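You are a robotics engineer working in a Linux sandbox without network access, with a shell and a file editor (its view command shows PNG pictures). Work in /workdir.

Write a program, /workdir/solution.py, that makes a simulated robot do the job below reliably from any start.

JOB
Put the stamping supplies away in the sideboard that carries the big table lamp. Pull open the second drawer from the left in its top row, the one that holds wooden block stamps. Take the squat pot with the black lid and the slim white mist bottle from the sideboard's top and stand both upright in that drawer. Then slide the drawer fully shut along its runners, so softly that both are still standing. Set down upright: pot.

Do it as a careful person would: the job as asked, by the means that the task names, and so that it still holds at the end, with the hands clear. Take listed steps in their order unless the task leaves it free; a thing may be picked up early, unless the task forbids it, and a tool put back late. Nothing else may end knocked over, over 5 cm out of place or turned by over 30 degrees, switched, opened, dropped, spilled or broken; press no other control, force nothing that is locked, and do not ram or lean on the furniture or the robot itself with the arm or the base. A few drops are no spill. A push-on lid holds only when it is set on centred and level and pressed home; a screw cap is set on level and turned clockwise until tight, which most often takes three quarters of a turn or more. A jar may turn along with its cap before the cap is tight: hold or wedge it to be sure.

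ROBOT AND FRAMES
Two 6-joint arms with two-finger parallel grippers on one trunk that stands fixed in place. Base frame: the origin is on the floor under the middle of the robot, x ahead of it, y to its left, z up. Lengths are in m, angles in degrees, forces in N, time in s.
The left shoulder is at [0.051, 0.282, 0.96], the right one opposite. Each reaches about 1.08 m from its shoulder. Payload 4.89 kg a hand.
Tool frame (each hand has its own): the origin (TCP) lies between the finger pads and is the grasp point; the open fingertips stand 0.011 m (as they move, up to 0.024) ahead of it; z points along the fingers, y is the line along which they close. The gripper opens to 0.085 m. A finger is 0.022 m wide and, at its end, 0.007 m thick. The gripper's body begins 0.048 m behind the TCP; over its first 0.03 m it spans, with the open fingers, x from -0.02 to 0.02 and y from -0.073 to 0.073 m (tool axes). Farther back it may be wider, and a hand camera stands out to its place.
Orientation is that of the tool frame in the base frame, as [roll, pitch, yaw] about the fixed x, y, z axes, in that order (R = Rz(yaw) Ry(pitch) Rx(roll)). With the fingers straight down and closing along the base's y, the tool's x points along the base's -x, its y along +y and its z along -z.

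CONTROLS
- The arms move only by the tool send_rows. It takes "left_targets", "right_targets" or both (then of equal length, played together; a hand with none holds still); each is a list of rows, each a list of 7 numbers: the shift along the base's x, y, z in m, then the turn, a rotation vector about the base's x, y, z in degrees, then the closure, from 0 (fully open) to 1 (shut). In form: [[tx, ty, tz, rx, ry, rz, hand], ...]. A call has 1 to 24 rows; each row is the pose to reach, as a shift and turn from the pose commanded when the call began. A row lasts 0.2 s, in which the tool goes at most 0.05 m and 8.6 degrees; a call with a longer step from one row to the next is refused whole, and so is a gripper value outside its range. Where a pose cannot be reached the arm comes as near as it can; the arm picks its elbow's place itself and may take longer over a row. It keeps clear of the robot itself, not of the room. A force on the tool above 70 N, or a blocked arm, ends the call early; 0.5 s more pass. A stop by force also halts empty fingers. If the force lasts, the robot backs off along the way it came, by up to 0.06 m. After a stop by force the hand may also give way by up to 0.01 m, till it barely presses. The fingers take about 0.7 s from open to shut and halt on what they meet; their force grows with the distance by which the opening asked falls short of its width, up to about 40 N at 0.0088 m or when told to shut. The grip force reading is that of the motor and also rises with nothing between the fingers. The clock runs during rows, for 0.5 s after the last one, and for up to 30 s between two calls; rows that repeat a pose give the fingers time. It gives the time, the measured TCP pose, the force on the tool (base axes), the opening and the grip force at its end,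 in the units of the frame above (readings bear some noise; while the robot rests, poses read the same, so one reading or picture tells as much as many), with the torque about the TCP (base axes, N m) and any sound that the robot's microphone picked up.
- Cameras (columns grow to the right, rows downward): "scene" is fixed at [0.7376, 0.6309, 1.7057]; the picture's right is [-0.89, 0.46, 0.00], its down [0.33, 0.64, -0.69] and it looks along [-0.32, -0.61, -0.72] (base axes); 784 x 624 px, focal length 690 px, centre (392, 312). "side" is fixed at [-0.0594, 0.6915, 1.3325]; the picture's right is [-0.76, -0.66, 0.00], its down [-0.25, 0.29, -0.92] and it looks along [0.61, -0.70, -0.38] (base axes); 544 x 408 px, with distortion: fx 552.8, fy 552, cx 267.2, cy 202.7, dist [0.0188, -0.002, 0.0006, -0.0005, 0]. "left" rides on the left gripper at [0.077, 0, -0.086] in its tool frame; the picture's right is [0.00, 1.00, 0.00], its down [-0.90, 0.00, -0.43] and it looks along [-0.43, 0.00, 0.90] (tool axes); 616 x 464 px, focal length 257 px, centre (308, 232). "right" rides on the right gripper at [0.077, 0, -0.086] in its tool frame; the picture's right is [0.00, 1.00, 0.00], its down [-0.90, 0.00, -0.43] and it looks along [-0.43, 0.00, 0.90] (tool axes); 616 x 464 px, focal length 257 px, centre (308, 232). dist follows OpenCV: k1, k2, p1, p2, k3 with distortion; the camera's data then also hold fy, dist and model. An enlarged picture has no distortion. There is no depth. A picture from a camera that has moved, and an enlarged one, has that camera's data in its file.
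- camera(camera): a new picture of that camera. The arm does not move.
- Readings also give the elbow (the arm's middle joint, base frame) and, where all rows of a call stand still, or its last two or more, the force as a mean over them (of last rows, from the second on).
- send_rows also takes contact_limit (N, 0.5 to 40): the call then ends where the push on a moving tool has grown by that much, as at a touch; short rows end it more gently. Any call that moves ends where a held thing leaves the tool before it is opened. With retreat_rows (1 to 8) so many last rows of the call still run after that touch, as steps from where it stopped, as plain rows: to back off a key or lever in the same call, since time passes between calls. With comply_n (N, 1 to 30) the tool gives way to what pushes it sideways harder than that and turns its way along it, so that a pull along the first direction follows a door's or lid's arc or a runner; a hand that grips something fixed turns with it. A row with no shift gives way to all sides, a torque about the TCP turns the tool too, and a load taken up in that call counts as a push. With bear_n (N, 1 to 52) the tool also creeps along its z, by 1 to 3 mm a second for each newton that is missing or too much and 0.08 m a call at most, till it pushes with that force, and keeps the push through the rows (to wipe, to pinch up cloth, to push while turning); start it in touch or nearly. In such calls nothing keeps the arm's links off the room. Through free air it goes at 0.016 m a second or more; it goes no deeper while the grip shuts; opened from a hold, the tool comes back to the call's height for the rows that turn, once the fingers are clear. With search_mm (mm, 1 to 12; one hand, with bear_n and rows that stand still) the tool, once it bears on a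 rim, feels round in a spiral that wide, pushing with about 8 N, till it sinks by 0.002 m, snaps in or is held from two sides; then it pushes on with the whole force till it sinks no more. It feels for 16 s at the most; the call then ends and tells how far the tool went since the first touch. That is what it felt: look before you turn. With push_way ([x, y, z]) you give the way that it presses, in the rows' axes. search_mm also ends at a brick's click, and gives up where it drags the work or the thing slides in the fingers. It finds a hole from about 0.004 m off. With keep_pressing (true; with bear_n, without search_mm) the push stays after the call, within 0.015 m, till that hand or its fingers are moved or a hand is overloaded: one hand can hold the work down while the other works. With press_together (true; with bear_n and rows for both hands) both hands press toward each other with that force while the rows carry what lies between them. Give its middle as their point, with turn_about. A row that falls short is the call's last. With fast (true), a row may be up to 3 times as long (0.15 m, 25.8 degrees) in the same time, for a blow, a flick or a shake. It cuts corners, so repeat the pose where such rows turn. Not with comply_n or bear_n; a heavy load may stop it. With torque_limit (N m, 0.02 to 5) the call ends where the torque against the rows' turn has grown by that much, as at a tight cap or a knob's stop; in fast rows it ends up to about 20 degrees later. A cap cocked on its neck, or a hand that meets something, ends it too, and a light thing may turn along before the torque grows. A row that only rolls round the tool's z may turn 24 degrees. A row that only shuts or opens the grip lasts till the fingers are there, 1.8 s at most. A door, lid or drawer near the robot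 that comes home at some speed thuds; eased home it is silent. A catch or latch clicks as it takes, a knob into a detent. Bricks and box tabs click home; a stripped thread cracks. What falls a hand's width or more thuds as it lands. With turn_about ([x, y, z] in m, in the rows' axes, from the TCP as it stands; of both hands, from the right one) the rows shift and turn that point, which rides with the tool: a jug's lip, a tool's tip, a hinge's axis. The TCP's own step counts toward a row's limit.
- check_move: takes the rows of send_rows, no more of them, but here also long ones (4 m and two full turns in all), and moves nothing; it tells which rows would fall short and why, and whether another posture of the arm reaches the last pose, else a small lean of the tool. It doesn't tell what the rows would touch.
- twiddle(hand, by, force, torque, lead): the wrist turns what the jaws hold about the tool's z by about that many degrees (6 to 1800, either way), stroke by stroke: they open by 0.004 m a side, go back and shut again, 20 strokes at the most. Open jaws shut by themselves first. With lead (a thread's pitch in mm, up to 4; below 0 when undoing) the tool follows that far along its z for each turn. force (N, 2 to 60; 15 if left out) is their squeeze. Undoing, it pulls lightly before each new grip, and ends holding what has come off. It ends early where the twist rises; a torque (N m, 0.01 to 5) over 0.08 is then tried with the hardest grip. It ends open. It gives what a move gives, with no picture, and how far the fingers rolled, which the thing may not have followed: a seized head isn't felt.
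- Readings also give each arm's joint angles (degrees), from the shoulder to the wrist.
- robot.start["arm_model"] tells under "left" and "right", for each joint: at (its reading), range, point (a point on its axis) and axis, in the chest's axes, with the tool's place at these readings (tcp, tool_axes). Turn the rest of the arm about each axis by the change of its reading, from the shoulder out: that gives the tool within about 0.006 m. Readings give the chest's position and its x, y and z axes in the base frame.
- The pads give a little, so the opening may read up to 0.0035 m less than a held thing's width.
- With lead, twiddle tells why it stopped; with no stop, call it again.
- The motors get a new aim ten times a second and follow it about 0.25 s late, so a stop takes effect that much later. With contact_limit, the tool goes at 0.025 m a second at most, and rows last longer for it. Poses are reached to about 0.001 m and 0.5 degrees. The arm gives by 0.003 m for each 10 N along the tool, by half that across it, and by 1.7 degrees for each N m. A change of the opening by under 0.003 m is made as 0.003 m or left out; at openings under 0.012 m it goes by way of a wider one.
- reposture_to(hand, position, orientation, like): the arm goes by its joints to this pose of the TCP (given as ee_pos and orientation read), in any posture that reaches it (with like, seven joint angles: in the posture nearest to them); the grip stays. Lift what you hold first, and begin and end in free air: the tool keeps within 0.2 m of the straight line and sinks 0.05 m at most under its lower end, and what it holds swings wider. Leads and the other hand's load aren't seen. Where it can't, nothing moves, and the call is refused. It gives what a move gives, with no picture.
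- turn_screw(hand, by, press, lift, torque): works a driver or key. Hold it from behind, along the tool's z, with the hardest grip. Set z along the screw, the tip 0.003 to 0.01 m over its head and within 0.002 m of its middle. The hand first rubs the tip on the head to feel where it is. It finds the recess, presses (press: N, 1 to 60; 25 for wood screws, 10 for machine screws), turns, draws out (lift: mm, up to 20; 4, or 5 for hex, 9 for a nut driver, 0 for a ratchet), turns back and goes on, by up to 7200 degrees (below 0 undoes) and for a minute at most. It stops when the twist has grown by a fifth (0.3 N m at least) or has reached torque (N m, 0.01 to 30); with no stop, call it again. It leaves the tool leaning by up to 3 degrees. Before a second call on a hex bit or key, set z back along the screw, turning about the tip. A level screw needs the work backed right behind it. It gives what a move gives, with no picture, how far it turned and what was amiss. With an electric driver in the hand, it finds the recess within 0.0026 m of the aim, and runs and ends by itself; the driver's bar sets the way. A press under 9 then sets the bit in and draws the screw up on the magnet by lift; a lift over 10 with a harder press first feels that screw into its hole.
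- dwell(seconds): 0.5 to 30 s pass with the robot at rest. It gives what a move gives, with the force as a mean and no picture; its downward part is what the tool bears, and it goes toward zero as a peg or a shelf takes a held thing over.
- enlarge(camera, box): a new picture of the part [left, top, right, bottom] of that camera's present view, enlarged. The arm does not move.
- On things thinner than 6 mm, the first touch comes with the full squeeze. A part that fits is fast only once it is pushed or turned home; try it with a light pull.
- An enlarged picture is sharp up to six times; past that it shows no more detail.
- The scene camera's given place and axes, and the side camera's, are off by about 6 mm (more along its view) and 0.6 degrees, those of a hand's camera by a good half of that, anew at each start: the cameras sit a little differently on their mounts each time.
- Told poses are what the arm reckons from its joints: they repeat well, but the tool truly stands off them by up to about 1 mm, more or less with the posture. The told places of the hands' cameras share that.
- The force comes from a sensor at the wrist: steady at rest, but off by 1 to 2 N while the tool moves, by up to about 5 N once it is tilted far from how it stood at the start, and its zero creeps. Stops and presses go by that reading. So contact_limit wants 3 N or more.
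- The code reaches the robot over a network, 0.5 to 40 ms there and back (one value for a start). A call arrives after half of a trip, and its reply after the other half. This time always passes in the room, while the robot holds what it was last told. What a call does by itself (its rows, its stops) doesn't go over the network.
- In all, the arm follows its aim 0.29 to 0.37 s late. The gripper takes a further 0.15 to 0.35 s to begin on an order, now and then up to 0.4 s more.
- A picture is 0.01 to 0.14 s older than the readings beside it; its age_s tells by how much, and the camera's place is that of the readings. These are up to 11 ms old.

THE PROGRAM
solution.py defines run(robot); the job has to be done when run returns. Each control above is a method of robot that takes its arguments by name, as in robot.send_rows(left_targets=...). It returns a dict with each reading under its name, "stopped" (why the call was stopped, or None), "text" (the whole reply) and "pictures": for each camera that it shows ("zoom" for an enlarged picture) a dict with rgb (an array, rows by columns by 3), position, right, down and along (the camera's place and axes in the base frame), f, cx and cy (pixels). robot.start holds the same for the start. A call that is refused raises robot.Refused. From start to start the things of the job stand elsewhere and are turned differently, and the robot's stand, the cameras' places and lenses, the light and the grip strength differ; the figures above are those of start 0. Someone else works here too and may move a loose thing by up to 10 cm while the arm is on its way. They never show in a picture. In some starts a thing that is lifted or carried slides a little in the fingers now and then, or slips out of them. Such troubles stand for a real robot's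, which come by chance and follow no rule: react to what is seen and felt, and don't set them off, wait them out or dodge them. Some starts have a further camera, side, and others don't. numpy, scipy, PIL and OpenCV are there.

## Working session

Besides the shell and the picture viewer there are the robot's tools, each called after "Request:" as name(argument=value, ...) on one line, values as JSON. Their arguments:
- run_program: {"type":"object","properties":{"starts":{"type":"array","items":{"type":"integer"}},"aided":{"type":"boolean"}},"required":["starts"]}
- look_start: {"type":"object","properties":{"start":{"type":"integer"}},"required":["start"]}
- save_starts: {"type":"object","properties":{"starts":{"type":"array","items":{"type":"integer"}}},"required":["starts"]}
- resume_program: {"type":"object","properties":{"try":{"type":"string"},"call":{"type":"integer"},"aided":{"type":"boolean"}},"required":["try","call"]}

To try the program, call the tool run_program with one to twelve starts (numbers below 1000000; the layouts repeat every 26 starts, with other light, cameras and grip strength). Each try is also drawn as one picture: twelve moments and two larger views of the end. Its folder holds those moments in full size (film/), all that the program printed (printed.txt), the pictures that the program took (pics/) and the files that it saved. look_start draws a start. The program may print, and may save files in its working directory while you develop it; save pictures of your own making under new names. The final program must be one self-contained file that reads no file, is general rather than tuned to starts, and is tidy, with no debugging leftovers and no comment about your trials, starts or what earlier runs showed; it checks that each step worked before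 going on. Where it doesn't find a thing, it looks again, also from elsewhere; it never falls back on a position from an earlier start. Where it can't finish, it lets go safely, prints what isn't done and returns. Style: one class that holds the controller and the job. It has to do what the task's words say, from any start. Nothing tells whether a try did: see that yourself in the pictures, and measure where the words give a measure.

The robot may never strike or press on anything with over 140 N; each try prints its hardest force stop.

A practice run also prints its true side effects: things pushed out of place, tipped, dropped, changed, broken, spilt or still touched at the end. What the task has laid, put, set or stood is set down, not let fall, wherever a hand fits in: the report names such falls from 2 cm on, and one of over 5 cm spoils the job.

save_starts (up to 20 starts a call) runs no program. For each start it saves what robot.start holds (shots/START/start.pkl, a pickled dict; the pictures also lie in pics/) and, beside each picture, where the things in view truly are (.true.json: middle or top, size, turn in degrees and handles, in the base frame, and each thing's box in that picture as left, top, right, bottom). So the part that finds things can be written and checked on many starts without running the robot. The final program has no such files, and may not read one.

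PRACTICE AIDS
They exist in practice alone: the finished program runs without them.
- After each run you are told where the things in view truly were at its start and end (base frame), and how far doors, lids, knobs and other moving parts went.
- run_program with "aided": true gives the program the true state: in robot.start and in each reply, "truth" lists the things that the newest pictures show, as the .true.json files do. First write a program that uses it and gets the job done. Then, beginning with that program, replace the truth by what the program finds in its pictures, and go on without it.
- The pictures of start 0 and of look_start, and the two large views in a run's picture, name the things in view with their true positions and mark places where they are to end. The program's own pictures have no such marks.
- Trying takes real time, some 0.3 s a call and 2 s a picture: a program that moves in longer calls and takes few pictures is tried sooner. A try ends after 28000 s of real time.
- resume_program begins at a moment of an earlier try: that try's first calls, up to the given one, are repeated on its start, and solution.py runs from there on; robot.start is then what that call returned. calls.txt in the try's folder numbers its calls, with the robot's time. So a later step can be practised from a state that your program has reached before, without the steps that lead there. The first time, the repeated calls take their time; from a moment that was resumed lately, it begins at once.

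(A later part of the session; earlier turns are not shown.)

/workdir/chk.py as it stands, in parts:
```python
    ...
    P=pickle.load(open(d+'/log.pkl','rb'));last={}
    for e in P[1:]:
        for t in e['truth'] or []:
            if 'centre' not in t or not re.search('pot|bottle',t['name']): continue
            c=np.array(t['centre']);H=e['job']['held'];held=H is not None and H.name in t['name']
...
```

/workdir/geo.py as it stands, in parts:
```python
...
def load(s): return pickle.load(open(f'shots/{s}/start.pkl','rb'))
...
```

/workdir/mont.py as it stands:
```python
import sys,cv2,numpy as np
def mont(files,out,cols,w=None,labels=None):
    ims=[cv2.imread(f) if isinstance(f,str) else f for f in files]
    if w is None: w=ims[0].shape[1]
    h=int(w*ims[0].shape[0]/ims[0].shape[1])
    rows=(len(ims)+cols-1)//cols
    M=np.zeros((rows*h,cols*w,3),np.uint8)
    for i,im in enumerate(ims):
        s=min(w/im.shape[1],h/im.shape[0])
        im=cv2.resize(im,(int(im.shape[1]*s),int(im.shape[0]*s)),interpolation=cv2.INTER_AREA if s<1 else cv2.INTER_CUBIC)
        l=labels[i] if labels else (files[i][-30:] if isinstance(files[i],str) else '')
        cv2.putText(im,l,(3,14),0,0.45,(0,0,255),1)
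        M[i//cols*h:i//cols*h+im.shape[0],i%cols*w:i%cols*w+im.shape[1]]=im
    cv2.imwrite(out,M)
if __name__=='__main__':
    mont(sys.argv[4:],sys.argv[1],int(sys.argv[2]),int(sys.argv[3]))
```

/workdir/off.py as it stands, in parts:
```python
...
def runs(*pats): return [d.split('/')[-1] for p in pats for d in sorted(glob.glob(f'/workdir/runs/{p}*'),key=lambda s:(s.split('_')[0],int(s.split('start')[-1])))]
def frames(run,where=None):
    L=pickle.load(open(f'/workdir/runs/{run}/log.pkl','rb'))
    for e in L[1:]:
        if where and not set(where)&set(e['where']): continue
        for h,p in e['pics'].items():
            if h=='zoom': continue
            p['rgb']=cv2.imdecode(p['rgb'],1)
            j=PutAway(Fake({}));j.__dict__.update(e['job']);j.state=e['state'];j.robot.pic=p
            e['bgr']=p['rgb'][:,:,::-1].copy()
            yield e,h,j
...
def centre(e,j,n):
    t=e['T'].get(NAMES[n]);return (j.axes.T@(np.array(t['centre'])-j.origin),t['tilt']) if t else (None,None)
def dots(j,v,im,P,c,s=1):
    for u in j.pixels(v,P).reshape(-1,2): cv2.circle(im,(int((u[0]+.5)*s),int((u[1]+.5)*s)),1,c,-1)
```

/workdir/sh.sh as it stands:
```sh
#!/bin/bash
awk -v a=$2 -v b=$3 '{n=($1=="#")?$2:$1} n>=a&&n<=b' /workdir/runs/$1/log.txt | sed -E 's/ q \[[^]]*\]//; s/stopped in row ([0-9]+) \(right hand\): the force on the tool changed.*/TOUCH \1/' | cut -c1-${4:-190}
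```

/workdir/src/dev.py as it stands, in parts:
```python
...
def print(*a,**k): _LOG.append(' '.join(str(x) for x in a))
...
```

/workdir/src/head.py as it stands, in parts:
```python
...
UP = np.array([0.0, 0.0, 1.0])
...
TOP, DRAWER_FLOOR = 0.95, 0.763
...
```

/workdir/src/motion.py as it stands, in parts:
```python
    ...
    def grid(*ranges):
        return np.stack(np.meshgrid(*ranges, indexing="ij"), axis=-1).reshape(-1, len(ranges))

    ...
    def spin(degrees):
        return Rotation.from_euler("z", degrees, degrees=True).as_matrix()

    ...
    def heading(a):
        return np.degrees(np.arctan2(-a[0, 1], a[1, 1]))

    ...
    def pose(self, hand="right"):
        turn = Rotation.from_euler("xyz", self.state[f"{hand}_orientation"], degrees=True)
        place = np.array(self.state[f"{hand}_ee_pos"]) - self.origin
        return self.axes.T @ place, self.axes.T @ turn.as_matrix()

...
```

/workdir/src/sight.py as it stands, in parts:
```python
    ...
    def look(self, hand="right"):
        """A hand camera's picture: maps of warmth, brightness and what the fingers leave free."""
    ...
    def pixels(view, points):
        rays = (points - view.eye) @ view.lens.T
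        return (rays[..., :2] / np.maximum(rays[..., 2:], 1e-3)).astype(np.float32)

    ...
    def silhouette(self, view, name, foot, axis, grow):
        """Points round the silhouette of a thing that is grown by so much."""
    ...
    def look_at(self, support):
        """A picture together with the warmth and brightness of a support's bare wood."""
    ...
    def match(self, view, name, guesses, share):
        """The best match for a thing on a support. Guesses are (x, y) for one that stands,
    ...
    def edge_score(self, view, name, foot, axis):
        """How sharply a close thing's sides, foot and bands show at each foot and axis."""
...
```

```bash
cd /workdir && ./sh.sh 011_start7 50 72 150; echo; ./sh.sh 011_start6 70 90 150; echo; ./sh.sh 011_start12 40 46 150; ./sh.sh 011_start12 135 139 150; echo;  ./sh.sh 011_start8 30 40 150; grep note_stamps runs/011_start{6,7,11,12}/log.txt | grep 0.98 | awk -F: '{a[$1]=$2} END{for(k in a)print k,a[k]}'
```

```text
   50 see_hold None len 0.031 tilt 0 true [-0.  0.  5.] 1 err [1. 0. 0.] mark 0.75 
  50 carry True 
   50 plan_landing [-0.1098  0.01    0.763 ] 90 
# 51 t 74.9 r 23 [-0.11    0.0069  0.8459] F [-0.2, -0.5, -1.0] w 0.0516 
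   52 see_hold None len 0.031 tilt 0 true [-3.  1.  7.] 1 err [ 1. -2.  1.] mark 0.86 
# 53 t 75.8 r 1 [-0.1101  0.007   0.846 ] F [-0.3, -0.6, -1.2] w 0.0516 
# 54 t 79.8 r 22 [-0.109   0.0067  0.8021] F [0.6, -0.6, 0.8] w 0.0516 ["TOUCH 18
   54 lower None 
# 55 t 81.1 r 1 [-0.109   0.0067  0.8021] F [-0.1, -0.6, 0.4] w 0.0739 
# 56 t 82.6 r 4 [-0.1097 -0.0019  0.8202] F [-0.2, -0.5, -0.2] w 0.0739 
# 57 t 84.8 r 8 [-0.1098 -0.0022  0.9533] F [0.0, -1.0, 0.0] w 0.0739 
  57 set_down True 
# 58 t 86.1 r 1 [-0.1098 -0.0022  0.9534] F [-0.2, -1.0, 0.2] w 0.0852 
# 60 t 88.8 r 10 [-0.0898 -0.0498  1.0995] F [0.4, -0.3, -1.0] w 0.0852 
  61 recognise bottle [ 0.067 -0.663  0.95 ] up 1.0 mark 0.85 err [ 3. -0.  1.] tilt 0; pot [-0.108  0.012  0.763] up 1.0 mark 0.93 err [2. 1. 0.] til
  61 note_stamps [[0.02, 0.04, 0.82], [0.02, -0.1, 0.82], [0.02, 0.11, 0.82]] 
  61 plan_grasp bottle heading 15 tilt 36 open 0.085 
  61 plan_route [[0.067, -0.663, 0.995, 15.0], [0.07, -0.34, 0.995, 10.0], [0.065, -0.1, 0.995, 20.0]] 
# 63 t 93.7 r 18 [ 0.051  -0.6673  1.1405] F [1.1, -0.1, -1.5] w 0.0852 
   64 track [0.0003 0.0005 0.    ] bottle [ 0.067 -0.663  0.95 ] up 1.0 mark 0.92 err [4. 0. 1.] tilt 0; 
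   64 note_stamps [[0.27, -0.46, 0.98], [0.27, -0.56, 0.98], [0.02, -0.22, 0.98]] 
# 65 t 95.9 r 7 [ 0.0509 -0.6669  1.1056] F [1.2, -0.1, -1.4] w 0.0852 
   66 track [0.0023 0.001  0.    ] bottle [ 0.069 -0.662  0.95 ] up 1.0 mark 0.80 err [5. 1. 1.] tilt 0; 
# 67 t 98.1 r 7 [ 0.0534 -0.6662  1.0705] F [1.2, -0.6, -1.4] w 0.0852 
   68 track [-0.0049 -0.0014  0.    ] bottle [ 0.062 -0.665  0.95 ] up 1.0 mark 0.86 err [-2. -2.  1.] tilt 0; 
# 69 t 100.2 r 7 [ 0.0462 -0.6691  1.037 ] F [1.3, -0.5, -1.4] w 0.0852 
   70 track None bottle [ 0.055 -0.666  0.95 ] up 1.0 mark 0.76 err [-9. -3.  1.] tilt 0; 
# 71 t 101.8 r 4 [ 0.0352 -0.6718  1.0529] F [1.2, 0.0, -2.1] w 0.0852 
# 72 t 103.7 r 6 [ 0.0341 -0.672   1.1401] F [1.1, -0.7, -1.4] w 0.0852 
  72 pick False 

# 70 t 101.1 r 8 [ 0.365  -0.6758  1.0367] F [-0.6, -0.9, -0.8] w 0.0852 
   71 track [-0.0024 -0.0021  0.    ] bottle [ 0.379 -0.672  0.95 ] up 1.0 mark 0.75 err [-0. -0.  1.] tilt 0; 
# 72 t 102.7 r 4 [ 0.3737 -0.6731  1.0203] F [-0.9, -0.9, -0.7] w 0.0852 
# 73 t 105.0 r 1 [ 0.3744 -0.6731  1.0208] F [-1.2, -0.8, -0.8] w 0.0396 
   74 see_hold None len 0.064 tilt 0 true [-3.  0.  5.] 0 err [-1. -1. -0.] mark 0.75 
  74 pick True 
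  74 plan_route [[0.378, -0.672, 0.97, 14.733], [0.254, -0.572, 0.97, -3.179], [0.07, -0.34, 0.97, 10.0], [0.065, -0.1, 0.97, 20.0]] 
# 75 t 106.5 r 4 [ 0.3735 -0.6733  1.0401] F [-0.6, -1.2, -2.8] w 0.0396 
   76 see_hold None len 0.064 tilt 0 true [-2. -0.  6.] 0 err [-1.  0.  0.] mark 0.72 
# 77 t 108.8 r 8 [ 0.312  -0.6217  1.0402] F [-0.3, -1.5, -2.6] w 0.0396 
   78 see_hold None len 0.085 tilt 12 true [-1. -1. 28.] 1 err [-9. -0. -1.] mark 0.63 
  78 carry False 
   78 plan_landing [ 0.3166 -0.6212  0.95  ] 6 
# 79 t 110.9 r 7 [ 0.3134 -0.6215  1.0618] F [-0.3, -0.4, -2.0] w 0.0396 
   80 see_hold None len 0.085 tilt 0 true [-2. -0. 28.] 11 err [-10.  -1.  -0.] mark 0.70 
# 81 t 111.9 r 1 [ 0.3135 -0.6217  1.0619] F [-0.6, -0.5, -2.2] w 0.0396 
# 82 t 114.0 r 14 [ 0.3141 -0.6217  1.0451] F [0.0, -0.8, 0.4] w 0.0396 ["TOUCH 8
   82 lower None 
# 83 t 115.3 r 1 [ 0.3141 -0.6217  1.0451] F [-0.3, -0.6, -0.4] w 0.062 
# 84 t 116.7 r 4 [ 0.3059 -0.6223  1.063 ] F [-0.2, -0.7, -1.2] w 0.062 
# 85 t 118.6 r 6 [ 0.3053 -0.6222  1.1404] F [-0.7, -0.4, -1.1] w 0.062 
  85 set_down True 
  85 plan_grasp bottle heading 15 tilt 36 open 0.085 
  85 plan_route [[0.317, -0.621, 0.97, 15.0], [0.254, -0.572, 0.97, -3.179], [0.07, -0.34, 0.97, 10.0], [0.065, -0.1, 0.97, 20.0]] 
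# 86 t 119.9 r 1 [ 0.3053 -0.6222  1.1405] F [-0.5, -0.6, -1.0] w 0.0848 
# 88 t 121.5 r 5 [ 0.301  -0.6258  1.1395] F [-0.8, -0.6, -0.9] w 0.0848 
   89 track [-0.0004 -0.0008  0.    ] bottle [ 0.316 -0.622  0.95 ] up 1.0 mark 0.84 err [ 3.  0. -0.] tilt 0; 
   89 note_stamps [[0.32, -0.46, 0.98], [0.32, -0.36, 0.98], [0.32, -0.52, 0.98], [0.31, -0.42, 0.98]] 
# 90 t 123.8 r 7 [ 0.3003 -0.6257  1.1061] F [-0.4, -0.8, -0.6] w 0.0848 

# 40 t 57.7 r 5 [ 0.0735 -0.6404  0.9886] F [0.5, -1.9, 1.8] w 0.0851 
# 41 t 60.0 r 1 [ 0.0734 -0.6403  0.9888] F [0.3, -2.1, 1.9] w 0.0535 
   42 see_hold None len 0.031 tilt 0 true [-2. -1.  6.] 0 err [-1.  0.  1.] mark 0.70 
  42 pick True 
  42 plan_route [[0.077, -0.639, 0.97, 14.842], [0.07, -0.34, 0.97, 10.0], [0.065, -0.1, 0.97, 20.0]] 
# 43 t 61.5 r 4 [ 0.0738 -0.64    1.0084] F [0.1, -1.7, 0.7] w 0.0535 
   44 see_hold None len 0.051 tilt 0 true [ 6.  0. 24.] 0 err [-1. -0.  0.] mark 0.70 
  44 carry False 
   44 plan_landing [ 0.077  -0.6392  0.95  ] 15 
# 45 t 63.4 r 6 [ 0.0739 -0.64    1.0255] F [0.8, -1.7, -0.7] w 0.0532 
   46 see_hold None len 0.051 tilt 0 true [ 6.  0. 24.] 0 err [-1. -0.  0.] mark 0.68 
# 135 t 194.7 r 24 [-0.066  -0.003   0.8629] F [-10.6, -4.4, 1.3] w 0.0115 
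# 136 t 196.8 r 7 [-0.0142 -0.0029  0.8628] F [-10.5, -4.7, 2.2] w 0.0115 
# 137 t 201.8 r 24 [-0.0026 -0.0029  0.863 ] F [1.5, -4.5, 0.9] w 0.0115 ['heard: thud', "TOUCH 22
# 138 t 203.6 r 24 [-0.0026 -0.0028  0.8631] F [0.7, -3.8, 1.0] w 0.0115 ["TOUCH 6
# 139 t 204.8 r 1 [-0.0028 -0.0028  0.863 ] F [1.1, -4.3, 1.5] w 0.028 

# 30 t 45.8 r 11 [ 0.3235 -0.6202  1.1392] F [0.1, 0.4, 0.3] w 0.0853 
   31 track [-0.0004  0.0009  0.    ] pot [ 0.335 -0.616  0.95 ] up 1.0 mark 0.88 err [1. 0. 0.] tilt 0; 
   31 note_stamps [[0.32, -0.4, 0.98], [0.32, -0.49, 0.98]] 
# 32 t 47.9 r 7 [ 0.3249 -0.619   1.1077] F [-0.1, -0.6, -0.2] w 0.0853 
   33 track [0.0007 0.0016 0.    ] pot [ 0.337 -0.616  0.95 ] up 1.0 mark 0.89 err [2. 1. 0.] tilt 0; 
# 34 t 50.0 r 7 [ 0.3249 -0.6188  1.0729] F [-0.5, 0.8, 0.4] w 0.0853 
   35 track None pot [ 0.289 -0.578  0.95 ] up 1.0 mark 0.91 err [2. 2. 0.] tilt 0; 
# 36 t 51.5 r 4 [ 0.3162 -0.6212  1.0913] F [0.0, -0.4, -0.5] w 0.0853 
# 37 t 52.9 r 4 [ 0.317  -0.6213  1.14  ] F [0.4, 0.7, 0.0] w 0.0853 
  37 pick False 
# 39 t 55.7 r 11 [ 0.0295 -0.6     1.2992] F [0.0, 0.6, -0.6] w 0.0853 
  40 recognise bottle [ 0.187 -0.704  0.95 ] up 1.0 mark 0.91 err [ 2. -1.  1.] tilt 0; pot [ 0.262 -0.558  0.95 ] up 1.0 mark 0.83 err [3. 0. 0.] til
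  40 note_stamps [[0.32, -0.4, 0.98], [0.32, -0.49, 0.98]] 
  40 plan_grasp pot heading 45 tilt 25 open 0.085 
  40 plan_grasp bottle heading 45 tilt 36 open 0.085 
  40 plan_route [[0.262, -0.558, 0.97, 45.0], [0.07, -0.34, 0.97, 10.0], [0.065, -0.1, 0.97, 20.0]] 
  40 plan_route [[0.187, -0.704, 0.97, 45.0], [0.07, -0.34, 0.97, 10.0], [0.065, -0.1, 0.97, 20.0]] 
runs/011_start7/log.txt    397 note_stamps [[0.27, -0.46, 0.98], [0.27, -0.56, 0.98], [0.02, -0.22, 0.98]] 
runs/011_start6/log.txt    89 note_stamps [[0.32, -0.46, 0.98], [0.32, -0.36, 0.98], [0.32, -0.52, 0.98], [0.31, -0.42, 0.98]] 
runs/011_start12/log.txt    93 note_stamps [[0.32, -0.48, 0.98], [0.32, -0.38, 0.98], [0.31, -0.44, 0.98]] 
runs/011_start11/log.txt    67 note_stamps [[0.33, -0.44, 0.98], [0.32, -0.34, 0.98], [0.3, -0.5, 0.98]] 
```

```bash
cd /workdir && python3 - <<'EOF'
s=open('chk.py').read()
s=s.replace("    for e in P[1:]:\n","    for e in P[1:]:\n        if 'shut_drawer' in e['where']: break\n")
s=s.replace("if re.match(r'\\d+ pick True',s): prev=None","if re.match(r'\\d+ (set_down|plan_grasp)',s): prev=None")
open('chk.py','w').write(s)
EOF
python3 chk.py 010_start4 | cut -c1-200; cat > s3.py <<'EOF'
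from off import *
ims=[];lab=[]
for r,ns in (('011_start7',(28,70)),('011_start6',(65,89)),('011_start12',(93,)),('011_start11',(67,))):
    S=None
    F=list(frames(r))
    for k,(e,h,j) in enumerate(F):
        if e['n'] not in ns: continue
        v=j.look();im=e['bgr']
        for s in F[k+1][2].stamps[TOP]: cv2.circle(im,tuple(int(x) for x in j.pixels(v,s)),12,(0,0,255),1)
        if e['n']==70:
            c,t=centre(e,j,'bottle');dots(j,v,im,j.silhouette(v,'bottle',(c-UP*.0675)[None],UP[None],0),(0,255,0))
            dots(j,v,im,j.silhouette(v,'bottle',np.array([[.055,-.666,.95]]),UP[None],0),(0,0,255))
        ims.append(im);lab.append(f"{r} {e['n']}")
mont(ims,'v/a.png',3,520,lab)
EOF
python3 s3.py
```

```text
010_start4: minmark 0.8 maxerr 5.0 stamps 1 shut ['0.2410', '0.2394', '0.0005']
      37 track None pot [ 0.069 -0.771  0.95 ] up 1.0 mark 0.85 err [-1.  2.  0.] tilt 0;
      39 pick False
      MOVED primer pot between 35 and 37 by [-0.057 -0.029  0.   ] tilt 0 tcp dist 0.08 ['stow_things', 'pick', 'track']
```

View /workdir/v/a.png

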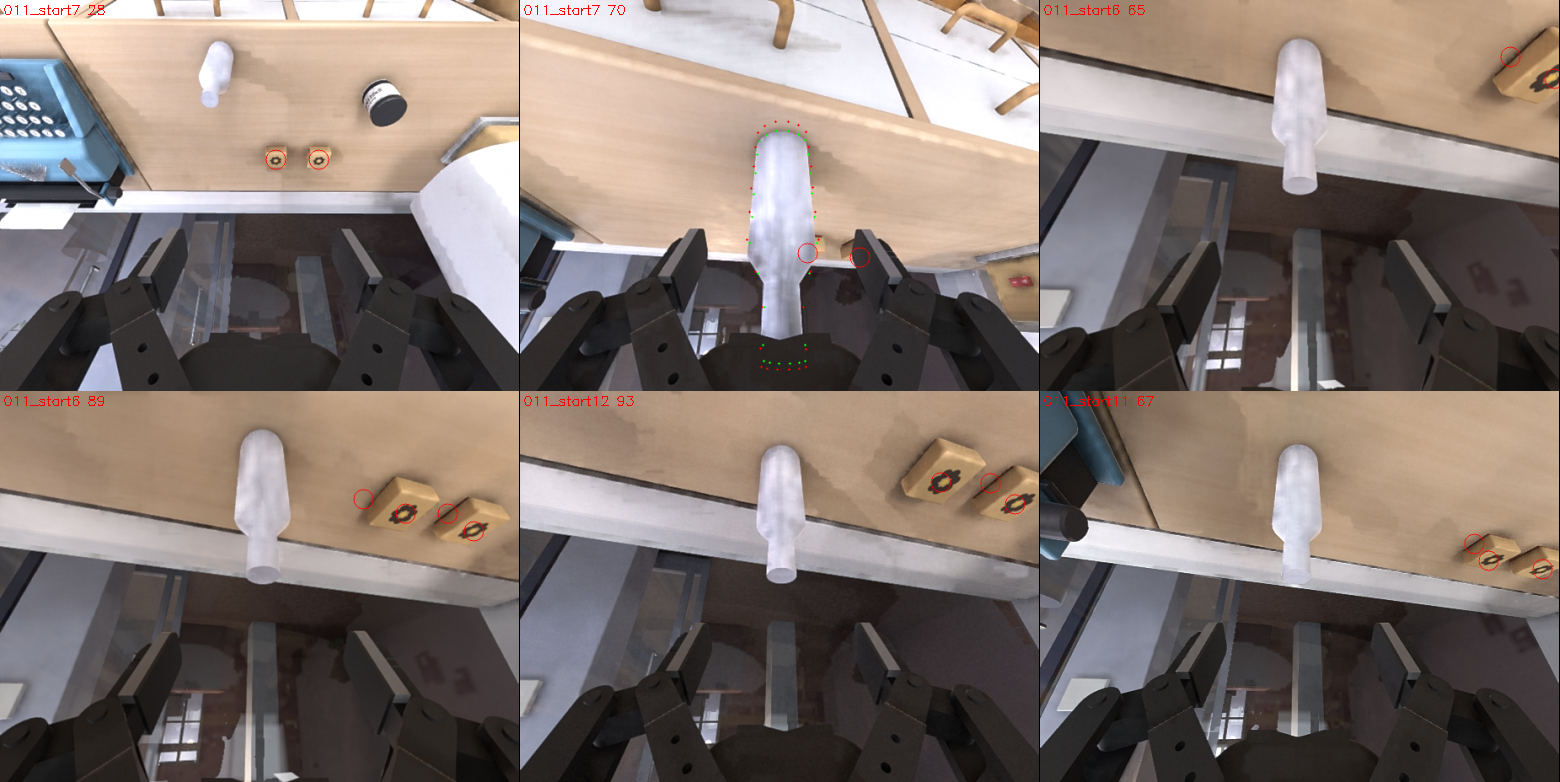

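```bash
cd /workdir && sed -i "s/        for h,p in e\['pics'\].items():/        for h,p in e['pics'].items():/" off.py && cat > k1.py <<'EOF'
from off import *
import sys
res={}
for r in runs(*sys.argv[1:]):
    for e,h,j in frames(r,['pick']):
        if j.held: continue
        p,a=j.pose();n=min(j.seen,key=lambda n:np.linalg.norm((j.seen[n].foot-p)[:2]));t=j.seen[n];c,tilt=centre(e,j,n)
        if np.linalg.norm((c-t.foot)[:2])>.012 or tilt>0: continue
        v=j.look_at(t.support);st=np.arange(-.04,.041,.004)
        m=j.match(v,n,t.values+j.grid(st,st),.4)
        st=np.arange(-.012,.0121,.001);g=m.foot+j.grid(st,st,[0])
        s=j.edge_score(v,n,g,np.tile(UP,(len(g),1)));f=g[np.argsort(s)[-4:]].mean(0)
        d=j.spin(j.heading(a)).T
        res.setdefault((n,round((p[2]-t.support)/.034)),[]).append(np.r_[(d@(m.foot-c))[:2]*1e3,(d@(f-c))[:2]*1e3,m.mark,s.max()])
for k,q in sorted(res.items()):
    q=np.array(q);print(k,len(q),'mean',q[:,:4].mean(0).round(1),'sd',q[:,:4].std(0).round(1),'max',np.abs(q[:,:4]).max(0).round(1),'min marks',q[:,4:].min(0).round(2))
EOF
python3 k1.py 009 010 011
```

```text
('bottle', 3) 34 mean [-1.  -0.1 -0.2 -0.1] sd [3.7 1.  0.7 0.8] max [12.   2.4  1.9  1.7] min marks [0.61 0.54]
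('bottle', 4) 34 mean [-1.6 -0.2 -0.2 -0.2] sd [1.9 0.9 0.7 0.7] max [4.1 2.3 1.6 1.7] min marks [0.57 0.61]
('bottle', 5) 34 mean [ 1.2 -0.   0.3 -0.1] sd [2.7 0.8 0.8 0.8] max [5.6 1.7 2.  1.9] min marks [0.68 0.63]
('bottle', 6) 34 mean [ 1.9 -0.1  0.5 -0.1] sd [1.7 0.8 1.  0.8] max [4.5 1.8 2.2 2. ] min marks [0.73 0.58]
('pot', 2) 21 mean [0.9 0.1 0.  0.2] sd [1.2 0.9 1.1 0.8] max [3.5 2.  2.2 1.9] min marks [0.71 0.78]
('pot', 3) 21 mean [1.3 0.1 0.2 0.2] sd [2.3 0.8 0.8 0.8] max [4.3 1.9 1.4 1.7] min marks [0.81 0.8 ]
('pot', 4) 22 mean [ 1.3 -0.   0.3  0.2] sd [1.  0.8 0.9 0.8] max [3.2 1.8 1.8 2. ] min marks [0.86 0.74]
('pot', 5) 23 mean [1.2 0.1 0.2 0.1] sd [0.9 0.9 0.8 0.9] max [2.4 2.  1.9 1.9] min marks [0.88 0.68]
('pot', 6) 23 mean [0.7 0.1 0.2 0.2] sd [0.9 0.9 0.8 0.9] max [2.3 2.  1.8 2. ] min marks [0.86 0.59]
```

```bash
cd /workdir && python3 - <<'EOF'
import json,glob
out={}
for k in range(26):
    for f in glob.glob(f'shots/{k}/pics/*.true.json'):
        for t in json.load(open(f))['things']:
            if t['name']=='lamp sideboard second upper drawer': out[k]=tuple(t['handles'][0][:2])
g={}
for k,v in out.items(): g.setdefault(v,[]).append(k)
for v in sorted(g): print(v,g[v])
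print([k for k in range(26) if k not in out])
EOF
grep -n "check\|^# 2[0-9] \|^# 19 " runs/010_start10/log.txt | cut -c1-140 | head -12; head -3 runs/010_start10/log.txt; grep -m1 left_elbow -A0 runs/010_start10/calls.txt | cut -c1-200
```

```text
(0.508, 0.232) [12, 16]
(0.508, 0.282) [3, 4]
(0.558, 0.232) [18, 20, 21, 25]
(0.558, 0.282) [2, 6, 7, 8, 9, 11, 13, 15, 19]
(0.558, 0.332) [10, 17]
(0.608, 0.282) [0, 1, 5, 14, 22, 23, 24]
[]
18:# 19 t 31.2 r 3 [-0.2768 -0.0386  0.8962] F [0.1, 0.5, 0.2] w 0.0285 q [67, 41, 0, 105, 199, 107, 133] 
21:# 21 check right hand would fall short: row 1, 2 (row 1: the arm would meet the other arm; short by 0.045 m and 0.0 degrees; another post
22:# 22 check right hand would fall short: row 1, 2 (row 1: the arm would meet the other arm; short by 0.045 m and 0.0 degrees; another post
23:# 23 check right hand would fall short: row 1 (row 1: the arm would meet the other arm; short by 0.045 m and 0.0 degrees; another posture
24:# 24 check right hand would fall short: row 1 (row 1: the arm would meet the other arm; short by 0.045 m and 0.0 degrees; another posture
25:# 26 t 36.1 r 20 [-0.0901 -0.0502  1.1009] F [0.2, -0.2, 0.0] w 0.0285 q [51, 36, 0, 52, 103, 92, 10] 
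28:# 28 t 37.7 r 1 [-0.09   -0.0503  1.1008] F [0.2, 0.5, -0.5] w 0.0853 q [51, 36, 0, 53, 103, 92, 10] 
128:# 109 check right hand would fall short: row 1, 2 (row 1: the arm would meet the other arm; short by 0.039 m and 24.0 degrees; another p
129:# 110 check right hand would fall short: row 2, 3 (row 2: the arm would meet the other arm; short by 0.039 m and 24.0 degrees; another p
130:# 111 check right hand would fall short: row 3, 4 (row 3: the arm would meet the other arm; short by 0.02 m and 6.0 degrees; another pos
# 1 t 2.2 l 7 [0.3598 0.4498 1.2693] F [0.4, 0.0, 0.0] w 0.0853 q [-41, -35, 0, 98, 74, 80, -40] 
  2 see_handle_row [[0.551, 0.69, 0.86], [0.551, 0.328, 0.86], [0.553, -0.037, 0.86]] 
# 3 t 6.5 l 17 [0.1502 0.7203 1.3011] F [0.5, -0.3, -0.3] w 0.0853 q [-98, -21, 0, 83, 60, 90, -28] 
```

```bash
cd /workdir && ls && wc -l src/* && cat mk.sh && cat src/head.py
```

```text
base.py
chk.py
e1.py
geo.py
h1.py
h2.py
h3.py
h4.py
k1.py
kin.py
lg.py
mk.sh
mont.py
off.py
p1.py
p2.py
p3.py
pics
runs
s1.py
s2.py
s3.py
sh.sh
shots
solution.py
src
start0
summ.py
t.py
t10.py
t11.py
t12.py
t13.py
t14.py
t15.py
t16.py
t2.py
t3.py
t4.py
t5.py
t6.py
t7.py
t8.py
t9.py
v
   76 src/dev.py
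   96 src/head.py
  261 src/job.py
   97 src/job0.py
  198 src/motion.py
   92 src/plan.py
  279 src/sight.py
    4 src/tail.py
 1103 total
#!/bin/bash
cd /workdir
cat src/head.py src/motion.py src/sight.py src/plan.py src/job.py src/${1:-dev}.py > solution.py
python3 -c "import ast;ast.parse(open('/workdir/solution.py').read())" && wc -l solution.py
"""Put the primer pot and the mist bottle away in the sideboard's stamp drawer.

The left hand's camera finds the sideboard; the right hand does the work. From then
on all places are in the sideboard's frame: its origin is on the floor under the middle
of the shut drawer's handle, x points into the sideboard, y to the left and z up.
A pose is a pair of the TCP's place and the tool's axes.
"""
from functools import partial
from types import SimpleNamespace

import cv2
import numpy as np
from scipy.spatial.transform import Rotation

UP = np.array([0.0, 0.0, 1.0])

# The furniture.
TOP, DRAWER_FLOOR = 0.95, 0.763
HANDLE, HANDLE_ROD = np.array([0.0, 0.0, 0.86]), 0.0115
DRAWER_PITCH, STROKE = 0.3625, 0.24
ROOM = [  # boxes that the arm keeps out of
    [(0.018, -2.0, 0.0), (0.50, 0.55, TOP)],         # carcass and window sill
    [(-0.006, -2.0, 0.85), (0.02, -0.30, 0.87)],     # the neighbours' handles
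    [(0.50, -2.0, 0.0), (0.60, 1.0, 2.5)],           # window
    [(0.117, -0.287, 1.05), (0.347, 0.233, 1.375)],  # lamp shade
    [(0.165, -0.175, TOP), (0.30, 0.25, 1.05)],      # lamp foot
    [(0.07, -1.30, TOP), (0.42, -0.925, 1.02)],      # typewriter keys
    [(0.22, -1.33, TOP), (0.42, -0.90, 1.11)],       # typewriter carriage
]
DRAWER = [  # the same for the drawer, when shut
    [(0.033, -0.172, 0.755), (0.053, 0.172, 0.935)],    # front
    [(0.05, -0.168, 0.755), (0.40, -0.152, 0.885)],     # right wall
    [(0.05, 0.152, 0.755), (0.40, 0.168, 0.885)],       # left wall
    [(0.05, -0.16, 0.74), (0.40, 0.16, DRAWER_FLOOR)],  # floor
]
STANDING_ROOM = [(0.02, -0.92, TOP), (0.42, 0.2, 1.09)]  # where loose things may be
STAMP_HEIGHT = 0.028

# The things: outline as (height, radius), the heights that are light, dark and where bands meet,
# the width, the height at which the pads take them and the hand's tilts for that.
THINGS = {
    "pot": SimpleNamespace(
        outline=np.array([(0, 0.025), (0.018, 0.026), (0.053, 0.0255), (0.068, 0.0267)]),
        light=[0.023, 0.030, 0.037, 0.044], dark=[0.011, 0.061], bands=[0.0065, 0.018, 0.055],
        width=0.054, hold=0.031, tilts=(25, 10, 45)),
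    "bottle": SimpleNamespace(
        outline=np.array([(0, 0.0197), (0.087, 0.0209), (0.1005, 0.0103), (0.135, 0.011)]),
        light=[0.015, 0.035, 0.055, 0.075, 0.105, 0.125], dark=[], bands=[],
        width=0.042, hold=0.064, tilts=(36, 45)),
}

# The right arm (its shoulder in the base frame) and its hand.
SHOULDER = np.array([0.06, -0.42, 0.96])
UPPER_ARM, FOREARM, WRIST_OFFSET, WRIST_LINK, TOOL_LENGTH = 0.425, 0.392, 0.134, 0.1, 0.242
FULL_OPENING, CALIBRATION_OPENING, HANDLE_OPENING = 0.085, 0.034, 0.028
PADS = np.array([0.0, 0.0, 0.008])  # the point between the pads that holds a thing
FINGER_EDGES = [  # one side's outline at the calibration opening: from, to, inward
    [(0.0131, 0.0568, -0.0517), (0.0155, 0.0458, -0.0297), (0, -1, -0.6)],
    [(0.0128, 0.0276, -0.0149), (0.0112, 0.0282, 0.0057), (0, -1, 0)],
    [(0.0101, 0.0180, 0.0204), (0.0101, 0.0200, 0.0204), (0, 0, -1)],
    [(-0.011, 0.0171, 0.0170), (-0.011, 0.0173, -0.0119), (0, 1, 0)],
    [(0.0104, 0.0047, -0.0493), (0.0110, 0.0087, -0.0490), (0, 0, -1)],
]

# Stations of the hands as (x, y, z, tilt, heading); the left hand's are in the base frame.
LEFT_VIEWS = [(0.36, 0.45, 1.27, 15, 0), (0.34, 0.55, 1.2, 20, 0), (0.33, 0.35, 1.32, 10, 0)]
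LEFT_PARKING = [(0.36, 0.62, 1.3, 0, 20), (0.15, 0.72, 1.3, 0, 70)]
VIEWS = {
    TOP: [(0.03, -0.6, 1.3, 28, 0), (0.03, -0.78, 1.24, 22, 10), (0.02, -0.4, 1.24, 22, -10),
          (-0.02, -0.15, 1.2, 20, 10)],
    DRAWER_FLOOR: [(-0.09, -0.05, 1.1, 15, 40), (-0.055, -0.06, 1.1, 15, 90)],
}
GATE = (-0.1, -0.3, 1.16, 25, 20)
LANE = [(0.07, -0.34, 10), (0.065, -0.1, 20)]  # a carried thing's way past the lamp: x, y, heading
DRAWER_SPOTS = (0.1, 0.085, 0.025, 0.04, 0.01, 0.07, 0.055, -0.005)  # y; the far ones are filled first
HOVER = 0.19  # a hand this far over a support is above both things
GOOD_MATCH, FAIR_MATCH = 0.55, 0.3
YAW_NOISE = 1.5  # degrees by which a square row of handles may look askew


class PutAway:
    """The controller and the job."""

    def __init__(self, robot):
        self.robot = robot
        self.state = dict(robot.start)
        self.closure = {"left": 0.0, "right": 0.0}
        self.mount = {"left": np.zeros(3), "right": np.zeros(3)}  # the cameras' own errors
        self.origin, self.axes = np.zeros(3), np.eye(3)
        self.opened = 0.0
        self.stamps = {TOP: [], DRAWER_FLOOR: []}
        self.seen = {}  # by name: foot, axis and support
        self.held = None  # foot and axis in the tool frame
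        self.placed = set()
        self.searching = TOP
        self.misses = 0
```

```bash
cd /workdir && cat src/motion.py
```

```text
    # ---------------------------------------------------------------- geometry

    @staticmethod
    def unit(vectors):
        return vectors / (np.linalg.norm(vectors, axis=-1, keepdims=True) + 1e-12)

    @staticmethod
    def grid(*ranges):
        return np.stack(np.meshgrid(*ranges, indexing="ij"), axis=-1).reshape(-1, len(ranges))

    @staticmethod
    def spin(degrees):
        return Rotation.from_euler("z", degrees, degrees=True).as_matrix()

    @staticmethod
    def tool_axes(along, closing):
        return np.column_stack([np.cross(closing, along), closing, along])

    def leaning(self, tilt, heading):
        """Fingers down, then tilted to point toward the heading; the camera trails."""
        t = np.radians(tilt)
        return self.spin(heading) @ self.tool_axes([np.sin(t), 0, -np.cos(t)], [0, 1, 0])

    @staticmethod
    def heading(a):
        return np.degrees(np.arctan2(-a[0, 1], a[1, 1]))

    def station(self, x, y, z, tilt, heading):
        return np.array([x, y, z]), self.leaning(tilt, heading)

    @staticmethod
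    def raised(pose, height):
        return np.r_[pose[0][:2], max(pose[0][2], height)], pose[1]

    def handle_pose(self, back=0.0):
        """The grip on the handle's rod: from above and from the right, where the arm has room."""
        pitch, slant = np.radians([45, 37])
        front = np.array([np.cos(pitch), 0, -np.sin(pitch)])
        along = np.cos(slant) * front + [0, np.sin(slant), 0]
        axes = self.tool_axes(along, [np.sin(pitch), 0, np.cos(pitch)])
        return HANDLE - [self.opened, 0, 0] - (back + 0.005) * along, axes

    def holding(self, load, foot, heading):
        """The pose that has a held thing upright with its foot at a place."""
        side = self.unit([0, 1, 0] - load.axis[1] * load.axis)
        a = self.spin(heading) @ np.array([np.cross(side, load.axis), side, load.axis])
        return foot - a @ load.foot, a

    def way_out(self, pose, support):
        """From a grasp: a little back along the fingers, then straight up."""
        back = (pose[0] - 0.02 * pose[1][:, 2], pose[1])
        return [pose, back, self.raised(back, support + HOVER)]

    @staticmethod
    def trace(path, step, turn, ease=False):
        """The poses along a path, at most step metres and turn degrees apart."""
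        poses = []
        for (p, a), (q, b) in zip(path, path[1:]):
            twist = Rotation.from_matrix(b @ a.T).as_rotvec()
            count = max(np.linalg.norm(q - p) / step, np.degrees(np.linalg.norm(twist)) / turn)
            if count < 0.01:
                continue
            k = np.arange(np.ceil(count) + 2 * ease)
            shares = np.cumsum(np.minimum(np.minimum(k + 1, len(k) - k), 3 if ease else 1))
            shares = shares[:, None] / shares[-1]
            poses += zip(p + shares * (q - p), Rotation.from_rotvec(shares * twist).as_matrix() @ a)
        return poses

    # ---------------------------------------------------------------- controller

    def pose(self, hand="right"):
        turn = Rotation.from_euler("xyz", self.state[f"{hand}_orientation"], degrees=True)
        place = np.array(self.state[f"{hand}_ee_pos"]) - self.origin
        return self.axes.T @ place, self.axes.T @ turn.as_matrix()

    def width(self):
        return self.state["right_width"]

    def support(self):
        """The surface under the right hand."""
        x, y, _ = self.pose()[0]
        return DRAWER_FLOOR if x < 0.02 and y > -0.2 else TOP

    def rows(self, poses, hand="right"):
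        p, a = self.pose(hand)
        turns = [Rotation.from_matrix(b @ a.T).as_rotvec(degrees=True) for _, b in poses]
        return {f"{hand}_targets": [
            [*(self.axes @ (q - p)).tolist(), *(self.axes @ turn).tolist(), self.closure[hand]]
            for (q, _), turn in zip(poses, turns)]}

    def move(self, *path, hand="right", step=0.04, turn=7.0, **limits):
        """Follow a path. Tells whether its end was reached with no stop."""
        poses = self.trace([self.pose(hand), *path], step, turn, ease=not limits)
        for first in range(0, len(poses), 24):
            part = poses[first:first + 24]
            self.state.update(self.robot.send_rows(**self.rows(part, hand), **limits))
            (p, a), (q, b) = self.pose(hand), part[-1]
            if (self.state["stopped"] or np.linalg.norm(q - p) > 0.008
                    or Rotation.from_matrix(b @ a.T).magnitude() > np.radians(1.5)):
                return False
        return True

    def fingers(self, opening):
        closure = float(np.clip(1 - opening / FULL_OPENING, 0, 1))
        if closure != self.closure["right"]:
            self.closure["right"] = closure
            self.state.update(self.robot.send_rows(**self.rows([self.pose()])))

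    def reachable(self, path):
        return "fall short" not in self.robot.check_move(**self.rows(path))["text"]

    def travel(self, goal):
        """Take the empty hand through free air, by the first way that keeps well clear."""
        here, gate = self.pose(), self.station(*GATE)
        rise, above = (self.raised(pose, 1.1) for pose in (here, goal))
        ways = [[goal], [rise, goal], [above, goal], [rise, above, goal], [rise, gate, goal],
                [rise, gate, above, goal]]
        gaps = [self.clearance([here, *way], self.width(), wary=True) for way in ways]
        for index in np.argsort(-np.minimum(gaps, 0.02).round(3), kind="stable"):
            if gaps[index] > 0 and self.reachable(ways[index]):
                return self.move(*ways[index])
        return False

    def withdraw(self):
        """Take the open hand off what it stands round, up into free air."""
        _, back, above = self.way_out(self.pose(), self.support())
        self.move(back, step=0.012)
        self.move(above, step=0.025)

    # ---------------------------------------------------------------- clearance

    def arm_balls(self, p, a):
        """The right arm's wrist and forearm as balls for each pose; None if one is out of reach."""
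        shoulder = self.axes.T @ (SHOULDER - self.origin)
        along = a[:, :, 2]
        wrist = p - TOOL_LENGTH * along
        dx, dy, _ = (wrist - shoulder).T
        swing = np.arctan2(dy, dx) - np.arcsin(np.minimum(WRIST_OFFSET / np.hypot(dx, dy), 1))
        side = np.column_stack([-np.sin(swing), np.cos(swing), 0 * swing])
        back = self.unit(np.cross(side, along))
        knee = wrist + WRIST_LINK * back
        end = knee - WRIST_OFFSET * side
        span = np.linalg.norm(end - shoulder, axis=1, keepdims=True)
        if (np.hypot(dx, dy).min() < 2 * WRIST_OFFSET
                or np.abs((side * along).sum(axis=1)).max() > 0.95
                or (back * a[:, :, 0]).sum(axis=1).min() < np.cos(np.radians(168))
                or span.min() < 0.2 or span.max() > UPPER_ARM + FOREARM - 0.012):
            return None
        line = (end - shoulder) / span
        out = (span ** 2 + UPPER_ARM ** 2 - FOREARM ** 2) / (2 * span)
        elbow = shoulder + out * line + np.sqrt(UPPER_ARM ** 2 - out ** 2) * np.cross(line, side)
        centres = [wrist - 0.025 * along, (wrist + knee) / 2, knee + 0.022 * back, knee,
                   (knee + end) / 2, end - 0.025 * side]
        centres += [end + share * (elbow - end) for share in (0.0, 0.15, 0.3, 0.45, 0.6, 0.8)]
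        return np.insert(np.stack(centres, axis=1), 3, 0.042, axis=2)

    @staticmethod
    def hand_balls(opening):
        """The gripper and its camera as balls (x, y, z, radius) in the tool frame."""
        y = opening / 2
        balls = [(0.08, 0, -0.098, 0.023), (0.05, 0, -0.114, 0.012), (-0.042, 0, -0.1, 0.023),
                 (0, 0, -0.075, 0.027)]
        balls += [(0, 0, z, 0.041) for z in (-0.11, -0.14, -0.17, -0.2, -0.23)]
        for s in (-1, 1):
            balls += [(x, s * (y + 0.003), 0.018 - 6 * y ** 2, 0.005) for x in (-0.007, 0.007)]
            balls += [(0, s * (y + 0.006), -0.004, 0.012), (0, s * (y + 0.009), -0.028, 0.016),
                      (0, s * (0.028 + 0.6 * y), -0.058, 0.02), (0, s * 0.04, -0.088, 0.02)]
        return np.array(balls)

    @staticmethod
    def thing_balls(thing):
        heights, radii = THINGS[thing.name].outline.T
        along = np.linspace(radii[0], heights[-1] - 0.7 * radii[-1], 7)
        centres = thing.foot + np.outer(along, thing.axis)
        return np.column_stack([centres, np.interp(along, heights, radii)])

    def obstacles(self, wary):
        boxes = [*ROOM, *(np.array(DRAWER) - [self.opened, 0, 0])]
        boxes += [[(x - 0.03, y - 0.03, TOP), (x + 0.03, y + 0.03, z)] for x, y, z in self.stamps[TOP]]
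        boxes += [[(x - 0.028, y - 0.1, DRAWER_FLOOR), (x + 0.028, y + 0.1, z)]
                  for x, y, z in self.stamps[DRAWER_FLOOR]]
        return np.array(boxes + [STANDING_ROOM] * wary)

    def clearance(self, path, opening, but=None, load=None, wary=False):
        """The least gap that arm, hand and load keep along a path; -1 if it is out of reach."""
        p, a = map(np.array, zip(path[0], *self.trace(path, 0.015, 6.0)))
        arm = self.arm_balls(p, a)
        if arm is None:
            return -1.0
        own = np.vstack([self.hand_balls(opening), *([self.thing_balls(load)] if load else [])])
        centres = np.hstack([arm[..., :3], p[:, None] + own[:, :3] @ a.transpose(0, 2, 1)])[:, :, None]
        low, high = self.obstacles(wary).transpose(1, 0, 2)
        gaps = [np.linalg.norm(centres - np.clip(centres, low, high), axis=3)]
        for other in (self.thing_balls(thing) for thing in self.seen.values() if thing.name != but):
            gaps.append(np.linalg.norm(centres - other[:, :3], axis=3) - other[:, 3] - 0.004)
        radii = np.r_[arm[0, :, 3], own[:, 3]]
        return float((np.concatenate(gaps, axis=2).min(axis=2) - radii).min())
```

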